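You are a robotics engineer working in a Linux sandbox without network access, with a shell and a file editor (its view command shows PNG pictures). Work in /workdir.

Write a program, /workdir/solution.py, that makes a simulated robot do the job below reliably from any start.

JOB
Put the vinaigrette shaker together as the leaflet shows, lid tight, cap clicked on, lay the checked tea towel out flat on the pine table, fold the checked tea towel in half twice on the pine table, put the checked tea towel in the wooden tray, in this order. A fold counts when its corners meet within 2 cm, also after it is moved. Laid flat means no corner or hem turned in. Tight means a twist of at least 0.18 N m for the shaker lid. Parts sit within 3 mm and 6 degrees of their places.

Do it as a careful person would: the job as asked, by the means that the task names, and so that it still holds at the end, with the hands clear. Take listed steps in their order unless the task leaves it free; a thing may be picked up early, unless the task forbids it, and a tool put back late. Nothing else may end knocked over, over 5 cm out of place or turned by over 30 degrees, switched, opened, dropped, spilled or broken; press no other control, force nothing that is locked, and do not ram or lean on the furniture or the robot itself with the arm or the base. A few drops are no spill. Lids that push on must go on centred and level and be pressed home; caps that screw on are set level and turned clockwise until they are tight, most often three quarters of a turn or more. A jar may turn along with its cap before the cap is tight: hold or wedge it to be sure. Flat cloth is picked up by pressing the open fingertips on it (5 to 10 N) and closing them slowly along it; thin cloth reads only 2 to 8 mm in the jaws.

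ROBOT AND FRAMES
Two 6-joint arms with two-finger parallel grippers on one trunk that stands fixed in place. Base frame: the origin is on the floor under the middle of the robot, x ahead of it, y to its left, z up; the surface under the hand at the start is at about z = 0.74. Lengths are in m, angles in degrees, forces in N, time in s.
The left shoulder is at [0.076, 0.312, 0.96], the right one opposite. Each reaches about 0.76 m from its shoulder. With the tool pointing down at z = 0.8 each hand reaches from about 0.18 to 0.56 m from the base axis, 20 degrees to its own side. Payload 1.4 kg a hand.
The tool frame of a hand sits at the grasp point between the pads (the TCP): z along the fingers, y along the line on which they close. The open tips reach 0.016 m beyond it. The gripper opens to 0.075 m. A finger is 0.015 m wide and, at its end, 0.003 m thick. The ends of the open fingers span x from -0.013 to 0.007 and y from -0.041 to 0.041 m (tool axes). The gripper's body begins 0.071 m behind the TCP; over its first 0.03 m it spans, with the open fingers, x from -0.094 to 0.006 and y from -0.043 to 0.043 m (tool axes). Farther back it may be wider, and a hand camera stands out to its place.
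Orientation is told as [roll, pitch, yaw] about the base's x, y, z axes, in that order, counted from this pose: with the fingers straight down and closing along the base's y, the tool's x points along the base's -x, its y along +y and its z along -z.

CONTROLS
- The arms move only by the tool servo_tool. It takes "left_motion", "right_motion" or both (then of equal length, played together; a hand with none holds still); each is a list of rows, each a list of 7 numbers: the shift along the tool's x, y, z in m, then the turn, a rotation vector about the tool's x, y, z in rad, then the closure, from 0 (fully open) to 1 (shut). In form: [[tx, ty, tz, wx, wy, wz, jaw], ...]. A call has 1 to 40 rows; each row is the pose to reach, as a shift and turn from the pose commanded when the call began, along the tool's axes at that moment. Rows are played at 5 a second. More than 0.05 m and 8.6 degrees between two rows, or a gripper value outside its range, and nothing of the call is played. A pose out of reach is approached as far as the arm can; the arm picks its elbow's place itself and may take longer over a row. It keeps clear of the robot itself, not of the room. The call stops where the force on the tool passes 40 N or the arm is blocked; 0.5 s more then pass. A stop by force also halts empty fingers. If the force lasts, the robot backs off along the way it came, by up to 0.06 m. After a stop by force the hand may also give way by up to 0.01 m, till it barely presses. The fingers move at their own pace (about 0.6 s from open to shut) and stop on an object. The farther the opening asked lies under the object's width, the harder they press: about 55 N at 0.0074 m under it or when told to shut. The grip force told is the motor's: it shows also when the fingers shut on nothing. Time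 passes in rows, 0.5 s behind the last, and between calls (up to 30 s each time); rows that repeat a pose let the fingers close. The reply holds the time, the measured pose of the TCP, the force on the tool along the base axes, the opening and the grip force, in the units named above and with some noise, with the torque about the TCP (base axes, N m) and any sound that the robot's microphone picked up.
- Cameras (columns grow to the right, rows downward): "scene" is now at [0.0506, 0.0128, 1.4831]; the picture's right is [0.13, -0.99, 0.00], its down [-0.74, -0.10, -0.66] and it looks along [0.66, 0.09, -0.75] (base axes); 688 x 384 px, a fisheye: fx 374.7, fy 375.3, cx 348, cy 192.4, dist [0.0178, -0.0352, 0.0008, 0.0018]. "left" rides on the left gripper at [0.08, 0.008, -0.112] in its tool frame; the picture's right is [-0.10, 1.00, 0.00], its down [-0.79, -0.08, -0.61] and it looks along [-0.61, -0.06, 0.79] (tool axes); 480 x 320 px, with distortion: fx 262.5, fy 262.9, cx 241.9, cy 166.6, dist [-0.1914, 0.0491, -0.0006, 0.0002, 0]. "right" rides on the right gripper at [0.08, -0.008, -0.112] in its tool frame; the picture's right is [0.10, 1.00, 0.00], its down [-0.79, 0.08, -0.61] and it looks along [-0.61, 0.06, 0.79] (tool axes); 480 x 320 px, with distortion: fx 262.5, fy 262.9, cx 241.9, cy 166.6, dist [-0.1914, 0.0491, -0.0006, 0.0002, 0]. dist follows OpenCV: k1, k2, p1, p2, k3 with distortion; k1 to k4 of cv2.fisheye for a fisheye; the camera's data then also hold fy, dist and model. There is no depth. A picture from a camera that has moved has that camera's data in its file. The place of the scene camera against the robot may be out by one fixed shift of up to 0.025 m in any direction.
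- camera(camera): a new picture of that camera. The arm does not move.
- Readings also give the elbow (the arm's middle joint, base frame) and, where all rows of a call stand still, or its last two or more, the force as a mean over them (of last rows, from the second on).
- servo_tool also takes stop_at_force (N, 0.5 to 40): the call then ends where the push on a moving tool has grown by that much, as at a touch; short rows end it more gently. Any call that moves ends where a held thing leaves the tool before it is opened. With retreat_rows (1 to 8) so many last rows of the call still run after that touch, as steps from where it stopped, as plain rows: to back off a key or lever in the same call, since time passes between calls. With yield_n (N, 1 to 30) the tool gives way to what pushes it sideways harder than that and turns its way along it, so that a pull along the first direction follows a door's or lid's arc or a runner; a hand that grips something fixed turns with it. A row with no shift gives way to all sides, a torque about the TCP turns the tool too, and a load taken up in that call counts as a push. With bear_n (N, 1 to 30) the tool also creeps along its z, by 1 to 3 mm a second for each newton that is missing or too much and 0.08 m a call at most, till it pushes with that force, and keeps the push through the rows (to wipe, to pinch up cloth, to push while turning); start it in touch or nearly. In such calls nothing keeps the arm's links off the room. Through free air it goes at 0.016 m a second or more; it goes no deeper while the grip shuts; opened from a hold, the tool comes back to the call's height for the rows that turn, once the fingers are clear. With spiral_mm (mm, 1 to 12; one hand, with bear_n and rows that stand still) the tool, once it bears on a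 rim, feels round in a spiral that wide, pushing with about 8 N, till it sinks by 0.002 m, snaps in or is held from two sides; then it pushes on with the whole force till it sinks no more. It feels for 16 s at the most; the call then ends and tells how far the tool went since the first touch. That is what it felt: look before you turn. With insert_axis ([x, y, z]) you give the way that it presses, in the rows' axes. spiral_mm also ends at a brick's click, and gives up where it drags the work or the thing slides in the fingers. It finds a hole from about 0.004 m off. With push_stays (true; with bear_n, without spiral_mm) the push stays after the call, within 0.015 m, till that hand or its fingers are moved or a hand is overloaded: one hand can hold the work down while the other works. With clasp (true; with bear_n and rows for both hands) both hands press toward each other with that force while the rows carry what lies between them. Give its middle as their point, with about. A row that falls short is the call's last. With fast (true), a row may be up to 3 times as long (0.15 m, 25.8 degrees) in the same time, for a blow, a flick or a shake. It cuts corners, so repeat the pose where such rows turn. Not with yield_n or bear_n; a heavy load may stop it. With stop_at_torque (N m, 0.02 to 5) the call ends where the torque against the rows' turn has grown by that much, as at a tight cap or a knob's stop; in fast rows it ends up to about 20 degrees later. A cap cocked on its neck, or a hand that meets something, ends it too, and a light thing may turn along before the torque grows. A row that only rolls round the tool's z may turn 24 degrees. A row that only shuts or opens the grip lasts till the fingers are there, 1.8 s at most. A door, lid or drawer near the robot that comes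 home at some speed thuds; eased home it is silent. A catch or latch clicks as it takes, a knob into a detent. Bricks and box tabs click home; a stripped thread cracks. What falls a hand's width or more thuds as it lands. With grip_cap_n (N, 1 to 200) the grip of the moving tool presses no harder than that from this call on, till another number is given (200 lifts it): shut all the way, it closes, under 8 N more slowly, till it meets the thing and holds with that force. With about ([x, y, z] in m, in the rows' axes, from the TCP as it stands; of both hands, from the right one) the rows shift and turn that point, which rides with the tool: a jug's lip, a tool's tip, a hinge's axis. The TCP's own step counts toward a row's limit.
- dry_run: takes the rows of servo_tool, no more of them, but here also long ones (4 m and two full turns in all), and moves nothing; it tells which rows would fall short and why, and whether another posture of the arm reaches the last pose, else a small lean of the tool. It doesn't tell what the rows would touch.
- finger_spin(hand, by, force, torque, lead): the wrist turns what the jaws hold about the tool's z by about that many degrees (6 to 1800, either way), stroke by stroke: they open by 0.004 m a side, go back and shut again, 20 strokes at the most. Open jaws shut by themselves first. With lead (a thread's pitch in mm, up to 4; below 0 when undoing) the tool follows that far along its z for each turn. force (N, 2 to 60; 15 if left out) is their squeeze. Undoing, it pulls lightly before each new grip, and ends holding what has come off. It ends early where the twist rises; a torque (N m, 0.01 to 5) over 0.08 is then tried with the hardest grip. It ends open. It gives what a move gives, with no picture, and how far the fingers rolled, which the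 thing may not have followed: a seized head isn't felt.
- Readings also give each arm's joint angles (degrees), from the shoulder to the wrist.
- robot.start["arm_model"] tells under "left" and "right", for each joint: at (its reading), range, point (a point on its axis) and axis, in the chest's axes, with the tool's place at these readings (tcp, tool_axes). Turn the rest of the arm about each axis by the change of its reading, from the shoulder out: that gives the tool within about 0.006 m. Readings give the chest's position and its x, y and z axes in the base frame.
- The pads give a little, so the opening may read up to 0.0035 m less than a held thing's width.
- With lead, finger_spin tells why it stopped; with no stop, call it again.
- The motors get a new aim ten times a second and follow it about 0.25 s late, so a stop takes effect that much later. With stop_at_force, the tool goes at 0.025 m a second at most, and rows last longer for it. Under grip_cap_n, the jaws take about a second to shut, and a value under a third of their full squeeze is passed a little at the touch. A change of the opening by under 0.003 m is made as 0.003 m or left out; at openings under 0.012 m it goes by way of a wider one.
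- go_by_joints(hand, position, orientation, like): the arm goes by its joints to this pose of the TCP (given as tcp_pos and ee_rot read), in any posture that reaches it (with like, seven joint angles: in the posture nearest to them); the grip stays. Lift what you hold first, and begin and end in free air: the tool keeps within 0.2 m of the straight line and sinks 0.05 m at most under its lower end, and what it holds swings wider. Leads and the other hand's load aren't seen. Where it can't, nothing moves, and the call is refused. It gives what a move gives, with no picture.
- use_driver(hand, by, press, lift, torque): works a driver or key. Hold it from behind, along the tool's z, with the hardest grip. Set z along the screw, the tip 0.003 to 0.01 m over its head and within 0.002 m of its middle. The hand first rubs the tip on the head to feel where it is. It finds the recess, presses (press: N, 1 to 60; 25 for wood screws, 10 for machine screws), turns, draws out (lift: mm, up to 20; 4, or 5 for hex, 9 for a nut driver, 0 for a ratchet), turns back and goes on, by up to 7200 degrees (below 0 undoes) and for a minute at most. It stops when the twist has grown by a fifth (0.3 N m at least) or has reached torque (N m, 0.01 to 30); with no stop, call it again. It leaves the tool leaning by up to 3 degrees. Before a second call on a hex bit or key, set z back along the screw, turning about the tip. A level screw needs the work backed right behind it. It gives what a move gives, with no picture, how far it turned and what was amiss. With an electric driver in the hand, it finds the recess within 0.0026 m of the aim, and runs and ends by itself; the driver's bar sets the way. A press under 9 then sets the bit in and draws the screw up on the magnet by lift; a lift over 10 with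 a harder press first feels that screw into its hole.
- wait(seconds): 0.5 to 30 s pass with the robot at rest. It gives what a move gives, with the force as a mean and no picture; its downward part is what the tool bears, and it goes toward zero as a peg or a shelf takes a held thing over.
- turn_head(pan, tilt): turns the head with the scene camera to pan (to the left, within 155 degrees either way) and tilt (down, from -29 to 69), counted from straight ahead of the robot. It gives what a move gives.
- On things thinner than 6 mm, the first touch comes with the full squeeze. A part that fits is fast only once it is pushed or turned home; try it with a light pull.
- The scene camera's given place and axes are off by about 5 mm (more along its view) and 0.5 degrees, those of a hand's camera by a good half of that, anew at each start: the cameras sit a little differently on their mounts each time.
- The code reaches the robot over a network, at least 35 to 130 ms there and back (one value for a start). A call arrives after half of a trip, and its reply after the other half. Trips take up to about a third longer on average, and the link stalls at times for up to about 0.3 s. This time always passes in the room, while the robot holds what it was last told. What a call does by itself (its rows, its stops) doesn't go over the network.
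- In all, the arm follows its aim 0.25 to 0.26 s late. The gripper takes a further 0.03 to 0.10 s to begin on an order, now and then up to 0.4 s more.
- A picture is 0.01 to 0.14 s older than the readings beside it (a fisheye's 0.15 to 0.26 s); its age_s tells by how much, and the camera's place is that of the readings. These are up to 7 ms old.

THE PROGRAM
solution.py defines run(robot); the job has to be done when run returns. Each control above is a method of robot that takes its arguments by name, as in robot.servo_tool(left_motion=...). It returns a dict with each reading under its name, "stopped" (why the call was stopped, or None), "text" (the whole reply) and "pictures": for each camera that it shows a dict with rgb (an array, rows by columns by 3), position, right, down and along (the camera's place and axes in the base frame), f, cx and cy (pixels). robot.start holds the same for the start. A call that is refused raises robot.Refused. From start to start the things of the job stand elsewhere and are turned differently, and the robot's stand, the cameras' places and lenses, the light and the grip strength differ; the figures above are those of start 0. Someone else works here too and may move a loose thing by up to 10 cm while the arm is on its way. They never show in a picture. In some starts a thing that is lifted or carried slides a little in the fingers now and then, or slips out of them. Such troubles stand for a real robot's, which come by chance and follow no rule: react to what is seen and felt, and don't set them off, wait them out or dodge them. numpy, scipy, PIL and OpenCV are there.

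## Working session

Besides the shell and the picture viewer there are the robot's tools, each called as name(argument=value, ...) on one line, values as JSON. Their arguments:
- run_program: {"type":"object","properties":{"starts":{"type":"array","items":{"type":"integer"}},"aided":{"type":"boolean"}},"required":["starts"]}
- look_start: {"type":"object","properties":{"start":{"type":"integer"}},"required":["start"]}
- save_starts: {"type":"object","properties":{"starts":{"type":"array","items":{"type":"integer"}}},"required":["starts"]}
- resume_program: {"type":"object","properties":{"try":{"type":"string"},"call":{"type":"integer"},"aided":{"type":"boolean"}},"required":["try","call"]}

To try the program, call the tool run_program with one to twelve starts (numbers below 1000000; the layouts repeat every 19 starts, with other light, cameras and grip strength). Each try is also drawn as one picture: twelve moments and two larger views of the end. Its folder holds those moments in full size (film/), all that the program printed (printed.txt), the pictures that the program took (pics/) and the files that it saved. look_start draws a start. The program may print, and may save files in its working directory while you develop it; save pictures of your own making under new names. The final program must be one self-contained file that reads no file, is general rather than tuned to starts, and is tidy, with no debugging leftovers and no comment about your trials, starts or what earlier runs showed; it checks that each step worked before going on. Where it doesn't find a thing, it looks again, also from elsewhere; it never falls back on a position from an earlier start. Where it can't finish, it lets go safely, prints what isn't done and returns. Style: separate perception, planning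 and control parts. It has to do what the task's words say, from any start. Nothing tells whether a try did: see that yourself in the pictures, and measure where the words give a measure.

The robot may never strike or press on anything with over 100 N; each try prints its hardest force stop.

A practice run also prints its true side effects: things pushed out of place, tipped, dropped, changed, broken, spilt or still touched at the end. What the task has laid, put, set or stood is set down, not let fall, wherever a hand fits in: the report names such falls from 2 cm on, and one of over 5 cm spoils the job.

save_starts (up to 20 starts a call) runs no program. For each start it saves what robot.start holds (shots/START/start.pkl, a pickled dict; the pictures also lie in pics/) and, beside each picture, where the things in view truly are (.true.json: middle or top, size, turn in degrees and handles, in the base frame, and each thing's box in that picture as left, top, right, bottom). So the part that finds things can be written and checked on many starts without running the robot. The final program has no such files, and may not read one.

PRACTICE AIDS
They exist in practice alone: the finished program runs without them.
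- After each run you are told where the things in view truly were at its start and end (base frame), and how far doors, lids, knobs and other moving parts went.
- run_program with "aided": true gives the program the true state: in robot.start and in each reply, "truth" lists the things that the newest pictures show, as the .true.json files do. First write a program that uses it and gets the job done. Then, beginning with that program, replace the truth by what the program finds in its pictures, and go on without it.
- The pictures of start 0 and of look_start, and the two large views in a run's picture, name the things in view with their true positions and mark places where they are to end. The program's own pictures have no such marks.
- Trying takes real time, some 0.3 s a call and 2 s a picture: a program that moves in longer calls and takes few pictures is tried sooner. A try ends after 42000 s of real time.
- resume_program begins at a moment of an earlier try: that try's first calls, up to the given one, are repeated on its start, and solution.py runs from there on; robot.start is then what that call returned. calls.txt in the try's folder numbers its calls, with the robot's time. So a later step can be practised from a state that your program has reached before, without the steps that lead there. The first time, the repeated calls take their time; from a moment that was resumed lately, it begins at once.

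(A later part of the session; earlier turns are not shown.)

run_program(starts=[57,58,59,60,61,62,63,66,67,73], aided=true)

```text
start 57: the program ran to its end; ended at 746 s after 360 calls; force stops 0; side effects: checked towel is still touched; picture: runs/030_start57/film.png
truly, at the start (base frame, m): vinaigrette shaker middle [0.379, 0.209, 0.807], turned 16.0 degrees; strainer insert middle [0.478, 0.251, 0.754], turned 120.0 degrees; shaker lid middle [0.338, 0.304, 0.766], turned -9.0 degrees; spout cap middle [0.278, 0.161, 0.753], turned -159.0 degrees; checked tea towel middle [0.366, -0.056, 0.764], its own corners [[0.399, -0.111, 0.741], [0.241, -0.029, 0.741], [0.31, -0.112, 0.751], [0.552, -0.01, 0.741]], 16% lying open; pine table top [0.535, -0.1, 0.74], turned -90.0 degrees; linen tray top [0.347, -0.467, 0.745], turned -91.0 degrees; prep board middle [0.355, 0.25, 0.743], turned -92.0 degrees
truly, at the end (base frame, m): vinaigrette shaker middle [0.389, 0.377, 0.8], turned 67.0 degrees; checked tea towel middle [0.333, -0.055, 0.749], its own corners [[0.275, -0.341, 0.789], [0.216, 0.115, 0.741], [0.539, 0.182, 0.767], [0.324, -0.057, 0.75]], 43% lying open; pine table top [0.535, -0.1, 0.74], turned -90.0 degrees; wooden tray middle [0.347, -0.467, 0.755], turned -91.0 degrees; prep board middle [0.355, 0.25, 0.743], turned -92.0 degrees; shaker leaflet middle [0.751, -0.161, 0.873], turned -76.0 degrees
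[336] variant 3
[337] laid open 0.44 top 0.767 [ 0.238 -0.329  0.757] [0.216 0.125 0.741] [0.548 0.184 0.748] [ 0.324 -0.04   0.753] sides [455. 337. 317. 302.] diag [599. 198.]
[360] Traceback (most recent call last):
  File "solution.py", line 2380, in debug_run
    try: body(robot)
         ~~~~^^^^^^^
  File "solution.py", line 2474, in body
    fold1(job); fold2(job,min(k,1))
    ~~~~~^^^^^
  File "solution.py", line 2440, in fold1
    checkpoint('far',rig,(job.layout,job.parts,S,near,far,list(job.grips.values())))
    ~~~~~~~~~~^^^^^^^^^^^^^^^^^^^^^^^^^^^^^^^^^^^^^^^^^^^^^^^^^^^^^^^^^^^^^^^^^^^^^^
  File "solution.py", line 2369, in checkpoint
    LOG['states'][name] = (ncall(), pickle.dumps(plain((rig.arms, rig.scene_error, extra)))); trace('checkpoint', name)
                                    ~~~~~~~~~~~~^^^^^^^^^^^^^^^^^^^^^^^^^^^^^^^^^^^^^^^^^^^
_pickle.PicklingError: Can't pickle <class '<run_path>.Arm'>: import of module '<run_path>' failed

real 1802 calls 360

start 58: the program ran to its end; ended at 684 s after 331 calls; force stops 0; side effects: checked towel is still touched; picture: runs/030_start58/film.png
truly, at the start (base frame, m): vinaigrette shaker middle [0.393, 0.081, 0.8], turned 98.0 degrees; strainer insert middle [0.446, 0.343, 0.754], turned -79.0 degrees; shaker lid middle [0.354, 0.296, 0.766], turned 171.0 degrees; spout cap middle [0.211, 0.14, 0.748], turned 157.0 degrees; checked tea towel middle [0.355, -0.118, 0.766], its own corners [[0.364, -0.182, 0.741], [0.237, -0.065, 0.741], [0.257, -0.157, 0.745], [0.544, -0.13, 0.741]], 17% lying open; pine table top [0.535, -0.1, 0.74], turned -90.0 degrees; linen tray top [0.325, -0.437, 0.745], turned -100.0 degrees; prep board middle [0.402, 0.265, 0.743], turned -97.0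 degrees; wooden tray middle [0.325, -0.437, 0.755], turned -100.0 degrees
truly, at the end (base frame, m): shaker lid middle [0.38, 0.401, 0.862], turned 133.0 degrees; checked tea towel middle [0.528, -0.065, 0.754], its own corners [[0.311, -0.181, 0.744], [0.606, 0.193, 0.774], [0.437, 0.036, 0.742], [0.579, -0.337, 0.818]], 51% lying open; pine table top [0.535, -0.1, 0.74], turned -90.0 degrees; linen tray top [0.325, -0.437, 0.745], turned -100.0 degrees; prep board middle [0.402, 0.265, 0.743], turned -97.0 degrees; shaker leaflet middle [0.753, -0.152, 0.873], turned -94.0 degrees; wooden tray middle [0.325, -0.437, 0.755], turned -100.0 degrees
[293] TROUBLE the towel's corners do not show
[299] TROUBLE the right hand cannot get at a corner of the towel
[302] TROUBLE the right hand cannot get at a corner of the towel
[304] variant 1
[305] laid open 0.49 top 0.783 [ 0.31  -0.182  0.744] [0.609 0.191 0.743] [0.438 0.035 0.741] [ 0.558 -0.334  0.743] sides [478. 231. 388. 291.] diag [252. 527.]
[331] Traceback (most recent call last):
  File "solution.py", line 2380, in debug_run
    try: body(robot)
         ~~~~^^^^^^^
  File "solution.py", line 2474, in body
    fold1(job); fold2(job,min(k,1))
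    ~~~~~^^^^^
  File "solution.py", line 2440, in fold1
    checkpoint('far',rig,(job.layout,job.parts,S,near,far,list(job.grips.values())))
    ~~~~~~~~~~^^^^^^^^^^^^^^^^^^^^^^^^^^^^^^^^^^^^^^^^^^^^^^^^^^^^^^^^^^^^^^^^^^^^^^
  File "solution.py", line 2369, in checkpoint
    LOG['states'][name] = (ncall(), pickle.dumps(plain((rig.arms, rig.scene_error, extra)))); trace('checkpoint', name)
                                    ~~~~~~~~~~~~^^^^^^^^^^^^^^^^^^^^^^^^^^^^^^^^^^^^^^^^^^^
_pickle.PicklingError: Can't pickle <class '<run_path>.Arm'>: import of module '<run_path>' failed

real 1597 calls 331

start 59: the program ran to its end; ended at 183 s after 78 calls; force stops 0; side effects: shaker is still touched; picture: runs/030_start59/film.png
truly, at the start (base frame, m): vinaigrette shaker middle [0.562, 0.237, 0.768], turned 83.0 degrees; strainer insert middle [0.364, 0.342, 0.754], turned 13.0 degrees; shaker lid middle [0.264, 0.346, 0.766], turned -23.0 degrees; spout cap middle [0.333, 0.216, 0.755], turned -74.0 degrees; checked tea towel middle [0.435, -0.066, 0.766], its own corners [[0.465, -0.125, 0.741], [0.314, -0.036, 0.741], [0.349, -0.123, 0.741], [0.614, -0.011, 0.741]], 16% lying open; pine table top [0.535, -0.05, 0.74], turned -90.0 degrees; linen tray top [0.325, -0.364, 0.745], turned -98.0 degrees; prep board middle [0.36, 0.299, 0.743], turned -93.0 degrees; wooden tray middle [0.325, -0.364, 0.755], turned -98.0 degrees
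truly, at the end (base frame, m): vinaigrette shaker middle [0.329, 0.086, 0.92], turned -141.0 degrees; strainer insert middle [0.364, 0.342, 0.754], turned 13.0 degrees; shaker lid middle [0.264, 0.346, 0.766], turned -23.0 degrees; spout cap middle [0.333, 0.216, 0.755], turned -74.0 degrees; checked tea towel middle [0.435, -0.066, 0.766], its own corners [[0.465, -0.125, 0.741], [0.314, -0.036, 0.741], [0.349, -0.123, 0.741], [0.614, -0.011, 0.741]], 16% lying open; pine table top [0.535, -0.05, 0.74], turned -90.0 degrees; linen tray top [0.325, -0.364, 0.745], turned -98.0 degrees; prep board middle [0.36, 0.299, 0.743], turned -93.0 degrees; wooden tray middle [0.325, -0.364, 0.755], turned -98.0 degrees
[76] TROUBLE stand the bottle up there is no way to set the bottle down
[78] 0, in debug_run
    try: body(robot)
         ~~~~^^^^^^^
  File "solution.py", line 2464, in body
    rig,layout,parts=shaker_first(robot); job=TowelJob(rig,layout,parts.values()); job.parts=parts; L,R=rig.arms
                     ~~~~~~~~~~~~^^^^^^^
  File "solution.py", line 2413, in shaker_first
    trace('TROUBLE',name,t,level=0); job.free_hands()
                                     ~~~~~~~~~~~~~~^^
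  File "solution.py", line 1964, in free_hands
    self.put(standing(self.held.kind, plan_site(arm, self.room(), self.in_hand())))
    ~~~~~~~~^^^^^^^^^^^^^^^^^^^^^^^^^^^^^^^^^^^^^^^^^^^^^^^^^^^^^^^^^^^^^^^^^^^^^^^
  File "solution.py", line 1942, in put
    self.lower(self.carry(goal), 4)
               ~~~~~~~~~~^^^^^^
  File "solution.py", line 1889, in carry
    raise Trouble(f"there is no way to set the {kind.name} down")
<run_path>.Trouble: there is no way to set the bottle down

real 188 calls 78

start 60: the program ran to its end; ended at 895 s after 424 calls; force stops 0; side effects: checked towel is still touched; picture: runs/030_start60/film.png
truly, at the start (base frame, m): vinaigrette shaker middle [0.383, 0.075, 0.8], turned 28.0 degrees; strainer insert middle [0.372, 0.317, 0.754], turned -95.0 degrees; shaker lid middle [0.294, 0.274, 0.766], turned 91.0 degrees; spout cap middle [0.286, 0.131, 0.748], turned -99.0 degrees; checked tea towel middle [0.397, -0.12, 0.766], its own corners [[0.423, -0.182, 0.741], [0.279, -0.088, 0.741], [0.319, -0.183, 0.746], [0.595, -0.111, 0.741]], 15% lying open; pine table top [0.535, -0.1, 0.74], turned -90.0 degrees; linen tray top [0.35, -0.468, 0.745], turned -90.0 degrees; prep board middle [0.355, 0.25, 0.743], turned -90.0 degrees; wooden tray middle [0.35, -0.468, 0.755], turned -90.0 degrees
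truly, at the end (base frame, m): vinaigrette shaker middle [0.399, 0.38, 0.8], turned 100.0 degrees; checked tea towel middle [0.347, -0.024, 0.748], its own corners [[0.273, -0.289, 0.755], [0.223, 0.137, 0.741], [0.558, 0.203, 0.772], [0.343, -0.009, 0.748]], 46% lying open; pine table top [0.535, -0.1, 0.74], turned -90.0 degrees; linen tray top [0.35, -0.468, 0.745], turned -90.0 degrees; prep board middle [0.355, 0.25, 0.743], turned -90.0 degrees; wooden tray middle [0.35, -0.468, 0.755], turned -90.0 degrees; shaker leaflet middle [0.734, -0.072, 0.873], turned -84.0 degrees
[290] TROUBLE the towel's corners do not show
[394] variant 0
[395] laid open 0.45 top 0.762 [ 0.248 -0.317  0.747] [0.221 0.134 0.741] [0.55  0.207 0.746] [ 0.339 -0.007  0.749] sides [452. 337. 301. 323.] diag [605. 184.]
[424] Traceback (most recent call last):
  File "solution.py", line 2380, in debug_run
    try: body(robot)
         ~~~~^^^^^^^
  File "solution.py", line 2474, in body
    fold1(job); fold2(job,min(k,1))
    ~~~~~^^^^^
  File "solution.py", line 2440, in fold1
    checkpoint('far',rig,(job.layout,job.parts,S,near,far,list(job.grips.values())))
    ~~~~~~~~~~^^^^^^^^^^^^^^^^^^^^^^^^^^^^^^^^^^^^^^^^^^^^^^^^^^^^^^^^^^^^^^^^^^^^^^
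  File "solution.py", line 2369, in checkpoint
    LOG['states'][name] = (ncall(), pickle.dumps(plain((rig.arms, rig.scene_error, extra)))); trace('checkpoint', name)
                                    ~~~~~~~~~~~~^^^^^^^^^^^^^^^^^^^^^^^^^^^^^^^^^^^^^^^^^^^
_pickle.PicklingError: Can't pickle <class '<run_path>.Arm'>: import of module '<run_path>' failed

real 2188 calls 424

start 61: the program ran to its end; ended at 821 s after 372 calls; force stops 0; side effects: none; picture: runs/030_start61/film.png
truly, at the start (base frame, m): vinaigrette shaker middle [0.57, 0.222, 0.767], turned 89.0 degrees; strainer insert middle [0.386, 0.317, 0.754], turned -179.0 degrees; shaker lid middle [0.357, 0.236, 0.766], turned 172.0 degrees; spout cap middle [0.298, 0.166, 0.755], turned 30.0 degrees; checked tea towel middle [0.369, -0.174, 0.766], its own corners [[0.394, -0.236, 0.741], [0.241, -0.13, 0.741], [0.279, -0.227, 0.749], [0.556, -0.156, 0.741]], 17% lying open; pine table top [0.535, -0.1, 0.74], turned -90.0 degrees; linen tray top [0.345, -0.468, 0.745], turned -90.0 degrees; prep board middle [0.355, 0.25, 0.743], turned -90.0 degrees
truly, at the end (base frame, m): vinaigrette shaker middle [0.395, 0.384, 0.8], turned 159.0 degrees; shaker lid middle [0.395, 0.384, 0.862], turned 145.0 degrees; spout cap middle [0.395, 0.384, 0.878], turned 72.0 degrees; checked tea towel middle [0.393, -0.373, 0.766], its own corners [[0.298, -0.292, 0.741], [0.466, -0.271, 0.741], [0.364, -0.423, 0.746], [0.371, -0.436, 0.747]], 23% lying open; pine table top [0.535, -0.1, 0.74], turned -90.0 degrees; linen tray top [0.345, -0.468, 0.745], turned -90.0 degrees; wooden tray middle [0.345, -0.468, 0.755], turned -90.0 degrees
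[130] TROUBLE put the lid on the lid is no longer where it was
[343] TROUBLE the towel's corners do not show
[360] TROUBLE the left hand cannot get at a corner of the towel
[366] TROUBLE the right hand cannot get at a corner of the towel
[368] variant 1
[369] laid open 0.23 top 0.817 [ 0.298 -0.292  0.741] [ 0.466 -0.271  0.741] [ 0.364 -0.423  0.746] [ 0.371 -0.436  0.747] sides [169. 183.  15. 162.] diag [147. 190.]
[372] Traceback (most recent call last):
  File "solution.py", line 2380, in debug_run
    try: body(robot)
         ~~~~^^^^^^^
  File "solution.py", line 2474, in body
    fold1(job); fold2(job,min(k,1))
    ~~~~~^^^^^
  File "solution.py", line 2439, in fold1
    job.pinch_corner(arm,far[arm],True)
    ~~~~~~~~~~~~~~~~^^^^^^^^^^^^^^^^^^^
  File "solution.py", line 2170, in pinch_corner
    self.pinch(arm, self.pose_at(arm, corner, facing, inset), bearing(corner.inward))
                    ~~~~~~~~~~~~^^^^^^^^^^^^^^^^^^^^^^^^^^^^
  File "solution.py", line 2153, in pose_at
    raise Trouble(f"the {arm.name} hand cannot get at a corner of the towel")
<run_path>.Trouble: the left hand cannot get at a corner of the towel

real 1732 calls 372

start 62: the program ran to its end; ended at 854 s after 404 calls; force stops 0; side effects: checked towel is still touched; picture: runs/030_start62/film.png
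truly, at the start (base frame, m): vinaigrette shaker middle [0.567, 0.199, 0.767], turned 81.0 degrees; strainer insert middle [0.406, 0.342, 0.754], turned -126.0 degrees; shaker lid middle [0.308, 0.396, 0.764], turned -136.0 degrees; spout cap middle [0.326, 0.236, 0.755], turned -21.0 degrees; checked tea towel middle [0.373, -0.029, 0.764], its own corners [[0.402, -0.084, 0.741], [0.246, 0.004, 0.741], [0.295, -0.092, 0.743], [0.57, -0.007, 0.741]], 16% lying open; pine table top [0.535, -0.05, 0.74], turned -90.0 degrees; linen tray top [0.336, -0.437, 0.745], turned -99.0 degrees; prep board middle [0.36, 0.296, 0.743], turned -94.0 degrees
truly, at the end (base frame, m): shaker lid middle [0.387, 0.424, 0.862], turned 98.0 degrees; checked tea towel middle [0.422, -0.036, 0.744], its own corners [[0.241, -0.286, 0.741], [0.269, 0.212, 0.741], [0.595, 0.187, 0.764], [0.577, -0.268, 0.753]], 92% lying open; pine table top [0.535, -0.05, 0.74], turned -90.0 degrees; shaker leaflet middle [0.772, 0.039, 0.873], turned -96.0 degrees; prep board middle [0.36, 0.296, 0.743], turned -94.0 degrees; wooden tray middle [0.336, -0.437, 0.755], turned -99.0 degrees
[379] variant 2
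[380] laid open 0.95 top 0.76 [ 0.231 -0.281  0.757] [0.252 0.201 0.742] [0.595 0.202 0.741] [ 0.566 -0.292  0.741] sides [483. 343. 495. 336.] diag [605. 585.]
[404] Traceback (most recent call last):
  File "solution.py", line 2380, in debug_run
    try: body(robot)
         ~~~~^^^^^^^
  File "solution.py", line 2474, in body
    fold1(job); fold2(job,min(k,1))
    ~~~~~^^^^^
  File "solution.py", line 2440, in fold1
    checkpoint('far',rig,(job.layout,job.parts,S,near,far,list(job.grips.values())))
    ~~~~~~~~~~^^^^^^^^^^^^^^^^^^^^^^^^^^^^^^^^^^^^^^^^^^^^^^^^^^^^^^^^^^^^^^^^^^^^^^
  File "solution.py", line 2369, in checkpoint
    LOG['states'][name] = (ncall(), pickle.dumps(plain((rig.arms, rig.scene_error, extra)))); trace('checkpoint', name)
                                    ~~~~~~~~~~~~^^^^^^^^^^^^^^^^^^^^^^^^^^^^^^^^^^^^^^^^^^^
_pickle.PicklingError: Can't pickle <class '<run_path>.Arm'>: import of module '<run_path>' failed

real 1940 calls 404

start 63: the program ran to its end; ended at 969 s after 435 calls; force stops 0; side effects: checked towel is still touched; picture: runs/030_start63/film.png
truly, at the start (base frame, m): vinaigrette shaker middle [0.508, 0.12, 0.767], turned 39.0 degrees; strainer insert middle [0.455, 0.32, 0.754], turned -33.0 degrees; shaker lid middle [0.29, 0.324, 0.766], turned -97.0 degrees; spout cap middle [0.221, 0.067, 0.748], turned 73.0 degrees; checked tea towel middle [0.35, -0.117, 0.767], its own corners [[0.371, -0.176, 0.741], [0.233, -0.066, 0.741], [0.272, -0.164, 0.75], [0.537, -0.089, 0.741]], 16% lying open; pine table top [0.535, -0.1, 0.74], turned -90.0 degrees; linen tray top [0.353, -0.488, 0.745], turned -108.0 degrees; prep board middle [0.346, 0.282, 0.743], turned -97.0 degrees
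truly, at the end (base frame, m): shaker lid middle [0.385, 0.41, 0.862], turned -143.0 degrees; spout cap middle [0.221, 0.067, 0.748], turned 73.0 degrees; checked tea towel middle [0.345, 0.009, 0.749], its own corners [[0.252, -0.26, 0.767], [0.261, 0.201, 0.741], [0.599, 0.175, 0.769], [0.339, 0.03, 0.75]], 42% lying open; pine table top [0.535, -0.1, 0.74], turned -90.0 degrees; prep board middle [0.346, 0.282, 0.743], turned -97.0 degrees; wooden tray middle [0.353, -0.488, 0.755], turned -108.0 degrees; shaker leaflet middle [0.75, -0.149, 0.873], turned -107.0 degrees
[240] TROUBLE click the cap on the arm was stopped: out of reach
[253] TROUBLE click the cap on the arm was stopped: out of reach
[266] TROUBLE click the cap on the arm was stopped: out of reach
[305] TROUBLE the towel's corners do not show
[410] variant 3
[411] laid open 0.42 top 0.774 [ 0.227 -0.265  0.757] [0.256 0.205 0.741] [0.593 0.173 0.745] [0.332 0.037 0.754] sides [471. 339. 294. 320.] diag [571. 185.]
[435] Traceback (most recent call last):
  File "solution.py", line 2380, in debug_run
    try: body(robot)
         ~~~~^^^^^^^
  File "solution.py", line 2474, in body
    fold1(job); fold2(job,min(k,1))
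    ~~~~~^^^^^
  File "solution.py", line 2440, in fold1
    checkpoint('far',rig,(job.layout,job.parts,S,near,far,list(job.grips.values())))
    ~~~~~~~~~~^^^^^^^^^^^^^^^^^^^^^^^^^^^^^^^^^^^^^^^^^^^^^^^^^^^^^^^^^^^^^^^^^^^^^^
  File "solution.py", line 2369, in checkpoint
    LOG['states'][name] = (ncall(), pickle.dumps(plain((rig.arms, rig.scene_error, extra)))); trace('checkpoint', name)
                                    ~~~~~~~~~~~~^^^^^^^^^^^^^^^^^^^^^^^^^^^^^^^^^^^^^^^^^^^
_pickle.PicklingError: Can't pickle <class '<run_path>.Arm'>: import of module '<run_path>' failed

real 2217 calls 435

start 66: the program ran to its end; ended at 655 s after 305 calls; force stops 0; side effects: none; picture: runs/030_start66/film.png
truly, at the start (base frame, m): vinaigrette shaker middle [0.513, 0.185, 0.8], turned -138.0 degrees; strainer insert middle [0.443, 0.354, 0.754], turned 168.0 degrees; shaker lid middle [0.257, 0.418, 0.765], turned -116.0 degrees; spout cap middle [0.306, 0.14, 0.748], turned -28.0 degrees; checked tea towel middle [0.383, -0.037, 0.763], its own corners [[0.408, -0.098, 0.741], [0.269, 0.015, 0.741], [0.307, -0.087, 0.75], [0.577, -0.024, 0.741]], 17% lying open; pine table top [0.535, 0.0, 0.74], turned -90.0 degrees; linen tray top [0.328, -0.369, 0.745], turned -92.0 degrees; prep board middle [0.355, 0.338, 0.743], turned -97.0 degrees; wooden tray middle [0.328, -0.369, 0.755], turned -92.0 degrees
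truly, at the end (base frame, m): vinaigrette shaker middle [0.358, 0.475, 0.8], turned 3.0 degrees; shaker lid middle [0.358, 0.475, 0.862], turned -79.0 degrees; spout cap middle [0.358, 0.475, 0.878], turned 31.0 degrees; checked tea towel middle [0.322, -0.435, 0.77], its own corners [[0.335, -0.302, 0.746], [0.372, -0.454, 0.759], [0.337, -0.385, 0.762], [0.299, -0.269, 0.746]], 21% lying open; pine table top [0.535, 0.0, 0.74], turned -90.0 degrees; linen tray top [0.328, -0.369, 0.745], turned -92.0 degrees; wooden tray middle [0.328, -0.369, 0.755], turned -92.0 degrees; prep board middle [0.355, 0.338, 0.743], turned -97.0 degrees
[246] TROUBLE the right hand has no hold on the towel
[279] TROUBLE the towel's corners do not show
[299] TROUBLE the left hand cannot get at a corner of the towel
[304] variant 1
[305] laid open 0.21 top 0.837 [ 0.335 -0.302  0.746] [ 0.372 -0.454  0.759] [ 0.337 -0.385  0.762] [ 0.299 -0.269  0.746] sides [157.  77. 123.  49.] diag [ 85. 199.]
[305] Traceback (most recent call last):
  File "solution.py", line 2380, in debug_run
    try: body(robot)
         ~~~~^^^^^^^
  File "solution.py", line 2474, in body
    fold1(job); fold2(job,min(k,1))
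    ~~~~~^^^^^
  File "solution.py", line 2439, in fold1
    job.pinch_corner(arm,far[arm],True)
    ~~~~~~~~~~~~~~~~^^^^^^^^^^^^^^^^^^^
  File "solution.py", line 2170, in pinch_corner
    self.pinch(arm, self.pose_at(arm, corner, facing, inset), bearing(corner.inward))
                    ~~~~~~~~~~~~^^^^^^^^^^^^^^^^^^^^^^^^^^^^
  File "solution.py", line 2153, in pose_at
    raise Trouble(f"the {arm.name} hand cannot get at a corner of the towel")
<run_path>.Trouble: the left hand cannot get at a corner of the towel

real 1519 calls 305

start 67: the program ran to its end; ended at 711 s after 346 calls; force stops 0; side effects: checked towel is still touched; picture: runs/030_start67/film.png
truly, at the start (base frame, m): vinaigrette shaker middle [0.458, 0.108, 0.8], turned -180.0 degrees; strainer insert middle [0.391, 0.342, 0.752], turned 60.0 degrees; shaker lid middle [0.251, 0.28, 0.766], turned 120.0 degrees; spout cap middle [0.321, 0.061, 0.748], turned -24.0 degrees; checked tea towel middle [0.406, -0.083, 0.765], its own corners [[0.442, -0.136, 0.741], [0.28, -0.06, 0.742], [0.319, -0.151, 0.741], [0.585, -0.033, 0.741]], 16% lying open; pine table top [0.535, -0.1, 0.74], turned -90.0 degrees; linen tray top [0.348, -0.493, 0.745], turned -86.0 degrees; prep board middle [0.355, 0.25, 0.743], turned -90.0 degrees; wooden tray middle [0.348, -0.493, 0.755], turned -86.0 degrees
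truly, at the end (base frame, m): vinaigrette shaker middle [0.4, 0.384, 0.8], turned -64.0 degrees; shaker lid middle [0.4, 0.384, 0.862], turned 87.0 degrees; checked tea towel middle [0.502, -0.004, 0.745], its own corners [[0.527, -0.304, 0.743], [0.314, 0.08, 0.75], [0.569, 0.286, 0.757], [0.382, -0.096, 0.741]], 55% lying open; pine table top [0.535, -0.1, 0.74], turned -90.0 degrees; prep board middle [0.355, 0.25, 0.743], turned -90.0 degrees; wooden tray middle [0.348, -0.493, 0.755], turned -86.0 degrees; shaker leaflet middle [0.751, -0.127, 0.873], turned -99.0 degrees
[310] TROUBLE the towel's corners do not show
[316] TROUBLE the right hand cannot get at a corner of the towel
[319] TROUBLE the right hand cannot get at a corner of the towel
[321] variant 0
[322] laid open 0.55 top 0.765 [ 0.54  -0.322  0.754] [0.316 0.072 0.75 ] [0.576 0.292 0.751] [ 0.377 -0.103  0.741] sides [453. 341. 442. 273.] diag [615. 186.]
[346] Traceback (most recent call last):
  File "solution.py", line 2380, in debug_run
    try: body(robot)
         ~~~~^^^^^^^
  File "solution.py", line 2474, in body
    fold1(job); fold2(job,min(k,1))
    ~~~~~^^^^^
  File "solution.py", line 2439, in fold1
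    job.pinch_corner(arm,far[arm],True)
    ~~~~~~~~~~~~~~~~^^^^^^^^^^^^^^^^^^^
  File "solution.py", line 2170, in pinch_corner
    self.pinch(arm, self.pose_at(arm, corner, facing, inset), bearing(corner.inward))
    ~~~~~~~~~~^^^^^^^^^^^^^^^^^^^^^^^^^^^^^^^^^^^^^^^^^^^^^^^^^^^^^^^^^^^^^^^^^^^^^^^
  File "solution.py", line 2192, in pinch
    self.check_grips()
    ~~~~~~~~~~~~~~~~^^
  File "solution.py", line 2198, in check_grips
    raise Dropped(f"the {arm.name} hand has no hold on the towel")
<run_path>.Dropped: the right hand has no hold on the towel

real 1645 calls 346

start 73: the program ran to its end; ended at 823 s after 377 calls; force stops 0; side effects: none; picture: runs/030_start73/film.png
truly, at the start (base frame, m): vinaigrette shaker middle [0.387, -0.028, 0.8], turned 142.0 degrees; strainer insert middle [0.367, 0.234, 0.754], turned -14.0 degrees; shaker lid middle [0.485, 0.213, 0.764], turned -16.0 degrees; spout cap middle [0.331, 0.096, 0.755], turned 177.0 degrees; checked tea towel middle [0.419, -0.219, 0.763], its own corners [[0.443, -0.276, 0.741], [0.299, -0.169, 0.741], [0.334, -0.27, 0.749], [0.609, -0.188, 0.742]], 17% lying open; pine table top [0.535, -0.2, 0.74], turned -90.0 degrees; linen tray top [0.335, -0.552, 0.745], turned -80.0 degrees; prep board middle [0.353, 0.152, 0.743], turned -91.0 degrees; wooden tray middle [0.335, -0.552, 0.755], turned -80.0 degrees
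truly, at the end (base frame, m): vinaigrette shaker middle [0.411, 0.281, 0.8], turned 106.0 degrees; shaker lid middle [0.411, 0.281, 0.862], turned -60.0 degrees; spout cap middle [0.411, 0.281, 0.878], turned -152.0 degrees; checked tea towel middle [0.4, -0.443, 0.767], its own corners [[0.385, -0.449, 0.754], [0.409, -0.316, 0.751], [0.362, -0.346, 0.741], [0.339, -0.497, 0.746]], 16% lying open; pine table top [0.535, -0.2, 0.74], turned -90.0 degrees; linen tray top [0.335, -0.552, 0.745], turned -80.0 degrees; wooden tray middle [0.335, -0.552, 0.755], turned -80.0 degrees
[126] TROUBLE put the lid on the lid is no longer where it was
[341] TROUBLE the arm was stopped: out of reach
[358] TROUBLE the left hand cannot get at a corner of the towel
[374] TROUBLE the right hand has no hold on the towel
[376] variant 2
[377] laid open 0.16 top 0.827 [ 0.385 -0.449  0.754] [ 0.409 -0.316  0.751] [ 0.362 -0.346  0.741] [ 0.339 -0.497  0.746] sides [135.  57. 153.  67.] diag [106. 194.]
[377] Traceback (most recent call last):
  File "solution.py", line 2380, in debug_run
    try: body(robot)
         ~~~~^^^^^^^
  File "solution.py", line 2474, in body
    fold1(job); fold2(job,min(k,1))
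    ~~~~~^^^^^
  File "solution.py", line 2439, in fold1
    job.pinch_corner(arm,far[arm],True)
    ~~~~~~~~~~~~~~~~^^^^^^^^^^^^^^^^^^^
  File "solution.py", line 2170, in pinch_corner
    self.pinch(arm, self.pose_at(arm, corner, facing, inset), bearing(corner.inward))
                    ~~~~~~~~~~~~^^^^^^^^^^^^^^^^^^^^^^^^^^^^
  File "solution.py", line 2153, in pose_at
    raise Trouble(f"the {arm.name} hand cannot get at a corner of the towel")
<run_path>.Trouble: the left hand cannot get at a corner of the towel

real 1753 calls 377
```

```bash
cd /workdir/dev; cat > v6.py <<'E'
from env import *
import sys
ims=[]
for r in sys.argv[1].split(','):
    L=load_log(r); a=L['states']['done'][0]+1
    vs=[v for v in L['views'] if v.call>=a and v.fisheye][int(sys.argv[2]):]; print(r,[v.call for v in vs]); ims.append([v.rgb[50:350,140:600] for v in vs])
n=int(sys.argv[3])
show([i for row in ims for i in (row+[np.zeros_like(row[0])]*n)[:n]],n,float(sys.argv[4]))
E
python3 v6.py 030_start57,030_start58,030_start60,030_start61,030_start62,030_start63,030_start66,030_start67,030_start73 2 8 0.54; for s in 57 58 60 61 62 63 66 67 73; do echo == $s; grep -h 'flaps\|TROUBLE' ../runs/030_start$s/trace.txt | sed 's/array//g; s/  */ /g' | cut -c1-250; done
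```

```text
030_start57 [267, 269, 308, 310, 330, 337]
030_start58 [291, 293, 299, 302, 305]
030_start60 [288, 290, 296, 306, 327, 329, 365, 367, 388, 395]
030_start61 [341, 343, 349, 360, 366, 369]
030_start62 [309, 311, 350, 352, 373, 380]
030_start63 [303, 305, 311, 322, 340, 342, 380, 382, 404, 411]
030_start66 [261, 277, 279, 285, 299, 305]
030_start67 [270, 272, 308, 310, 316, 319, 322]
030_start73 [340, 347, 358, 364, 377]
== 57
[269] flaps [(([0.325, 0.014, 0.74 ]), 80, 7, 'c2 err [-6. 1. -2.]'), (([ 0.312, -0.102, 0.74 ]), 93, 24, 'c0 err [-5. 0. -1.]')] open 0.35 top 0.84 [ 0.317 -0.102 0.741] [0.533 0.19 0.831] [0.331 0.013 0.742] [ 0.522 -0.321 0.819]
[310] flaps [(([ 0.338, -0.007, 0.74 ]), 80, 11, 'c1 err [-2. 2. -1.]'), (([ 0.335, -0.155, 0.74 ]), 123, 1, 'c3 err [-28. 10. -1.]')] open 0.39 top 0.84 [ 0.519 -0.392 0.836] [ 0.34 -0.009 0.741] [0.516 0.23 0.84 ] [ 0.363 -0.165 0.741]
== 58
[293] flaps [None, (([ 0.312, -0.184, 0.74 ]), 93, 30, 'c0 err [ 3. 1. -4.]')] open 0.38 top 0.832 [ 0.309 -0.185 0.744] [0.549 0.208 0.815] [0.435 0.034 0.741] [ 0.532 -0.335 0.818]
[293] TROUBLE the towel's corners do not show
[299] TROUBLE the right hand cannot get at a corner of the towel
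[302] TROUBLE the right hand cannot get at a corner of the towel
== 60
[290] flaps [None, (([ 0.26 , -0.225, 0.74 ]), 90, 38, 'c0 err [ 2. 1. -1.]')] open 0.51 top 0.834 [ 0.258 -0.226 0.741] [0.521 0.174 0.741] [0.463 0.087 0.745] [ 0.52 -0.322 0.803]
[290] TROUBLE the towel's corners do not show
[329] flaps [(([ 0.321, -0.014, 0.74 ]), 92, 8, 'c2 err [-0. -0. -1.]'), (([ 0.278, -0.194, 0.74 ]), 90, 45, 'c0 err [ 1. 0. -1.]')] open 0.48 top 0.849 [ 0.277 -0.194 0.741] [0.514 0.197 0.832] [ 0.321 -0.014 0.741] [ 0.521 -0.349 0.815]
[367] flaps [(([ 0.331, -0.017, 0.74 ]), 91, 10, 'c1 err [ 1. -0. -1.]'), (([ 0.333, -0.154, 0.74 ]), 107, 1, 'c3 err [-28. 11. -1.]')] open 0.39 top 0.838 [ 0.521 -0.406 0.834] [ 0.33 -0.017 0.741] [0.517 0.224 0.828] [ 0.361 -0.165 0.741]
== 61
[130] TROUBLE put the lid on the lid is no longer where it was
[343] flaps [None, (([ 0.301, -0.201, 0.74 ]), 92, 33, 'c0 err [-4. 2. -1.]')] open 0.37 top 0.838 [ 0.305 -0.203 0.741] [0.533 0.181 0.811] [0.403 0.012 0.741] [ 0.537 -0.349 0.801]
[343] TROUBLE the towel's corners do not show
[360] TROUBLE the left hand cannot get at a corner of the towel
[366] TROUBLE the right hand cannot get at a corner of the towel
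== 62
[311] flaps [(([0.37 , 0.031, 0.74 ]), 104, 28, 'c2 err [ 0. -3. -4.]'), (([ 0.356, -0.123, 0.74 ]), 100, 13, 'c0 err [-0. -1. -2.]')] open 0.36 top 0.836 [ 0.356 -0.122 0.742] [0.551 0.254 0.828] [0.37 0.034 0.744] [ 0.535 -0.332 0.806]
[352] flaps [(([0.344, 0.04 , 0.74 ]), 85, 31, 'c1 err [-3. -4. -1.]'), (([ 0.386, -0.104, 0.74 ]), 135, 1, 'c3 err [ 1. 16. -1.]')] open 0.38 top 0.843 [ 0.526 -0.371 0.84 ] [0.347 0.044 0.741] [0.555 0.244 0.843] [ 0.385 -0.12 0.741]
== 63
[240] TROUBLE click the cap on the arm was stopped: out of reach
[253] TROUBLE click the cap on the arm was stopped: out of reach
[266] TROUBLE click the cap on the arm was stopped: out of reach
[305] flaps [None, (([ 0.271, -0.171, 0.74 ]), 107, 68, 'c0 err [-77. -4. -1.]')] open 0.64 top 0.857 [ 0.348 -0.167 0.741] [0.25 0.184 0.741] [0.552 0.182 0.801] [ 0.509 -0.225 0.81 ]
[305] TROUBLE the towel's corners do not show
[342] flaps [(([0.333, 0.028, 0.74 ]), 107, 9, 'c2 err [ 1. -3. -10.]'), (([ 0.284, -0.142, 0.74 ]), 78, 46, 'c0 err [-8. -0. -1.]')] open 0.47 top 0.842 [ 0.292 -0.142 0.741] [0.528 0.255 0.82 ] [0.332 0.031 0.75 ] [ 0.511 -0.243 0.835]
[382] flaps [(([0.359, 0.05 , 0.74 ]), 86, 9, 'c1 err [-2. -2. -1.]'), (([ 0.341, -0.108, 0.74 ]), 122, 1, 'c3 err [-13. -10. -1.]')] open 0.37 top 0.844 [ 0.515 -0.337 0.844] [0.361 0.052 0.741] [0.536 0.302 0.837] [ 0.354 -0.098 0.741]
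== 66
[246] TROUBLE the right hand has no hold on the towel
[279] flaps [None, (([ 0.273, -0.062, 0.74 ]), 122, 1, 'c0 err [-9. -4. -1.]')] open 0.42 top 0.855 [ 0.282 -0.058 0.741] [0.515 0.277 0.825] [0.364 0.025 0.743] [ 0.439 -0.198 0.764]
[279] TROUBLE the towel's corners do not show
[299] TROUBLE the left hand cannot get at a corner of the towel
== 67
[272] flaps [(([0.318, 0.018, 0.74 ]), 92, 27, 'c2 err [-2. -7. -1.]'), (([ 0.319, -0.147, 0.74 ]), 92, 11, 'c0 err [-1. -2. -1.]')] open 0.44 top 0.85 [ 0.32 -0.145 0.741] [0.524 0.258 0.824] [0.32 0.025 0.741] [ 0.528 -0.307 0.821]
[310] flaps [(([0.318, 0.067, 0.74 ]), 98, 30, 'c1 err [ 3. -3. -10.]'), None] open 0.41 top 0.84 [ 0.527 -0.344 0.835] [0.315 0.07 0.75 ] [0.532 0.285 0.829] [ 0.372 -0.106 0.741]
[310] TROUBLE the towel's corners do not show
[316] TROUBLE the right hand cannot get at a corner of the towel
[319] TROUBLE the right hand cannot get at a corner of the towel
== 73
[126] TROUBLE put the lid on the lid is no longer where it was
[341] TROUBLE the arm was stopped: out of reach
[358] TROUBLE the left hand cannot get at a corner of the towel
[374] TROUBLE the right hand has no hold on the towel
```

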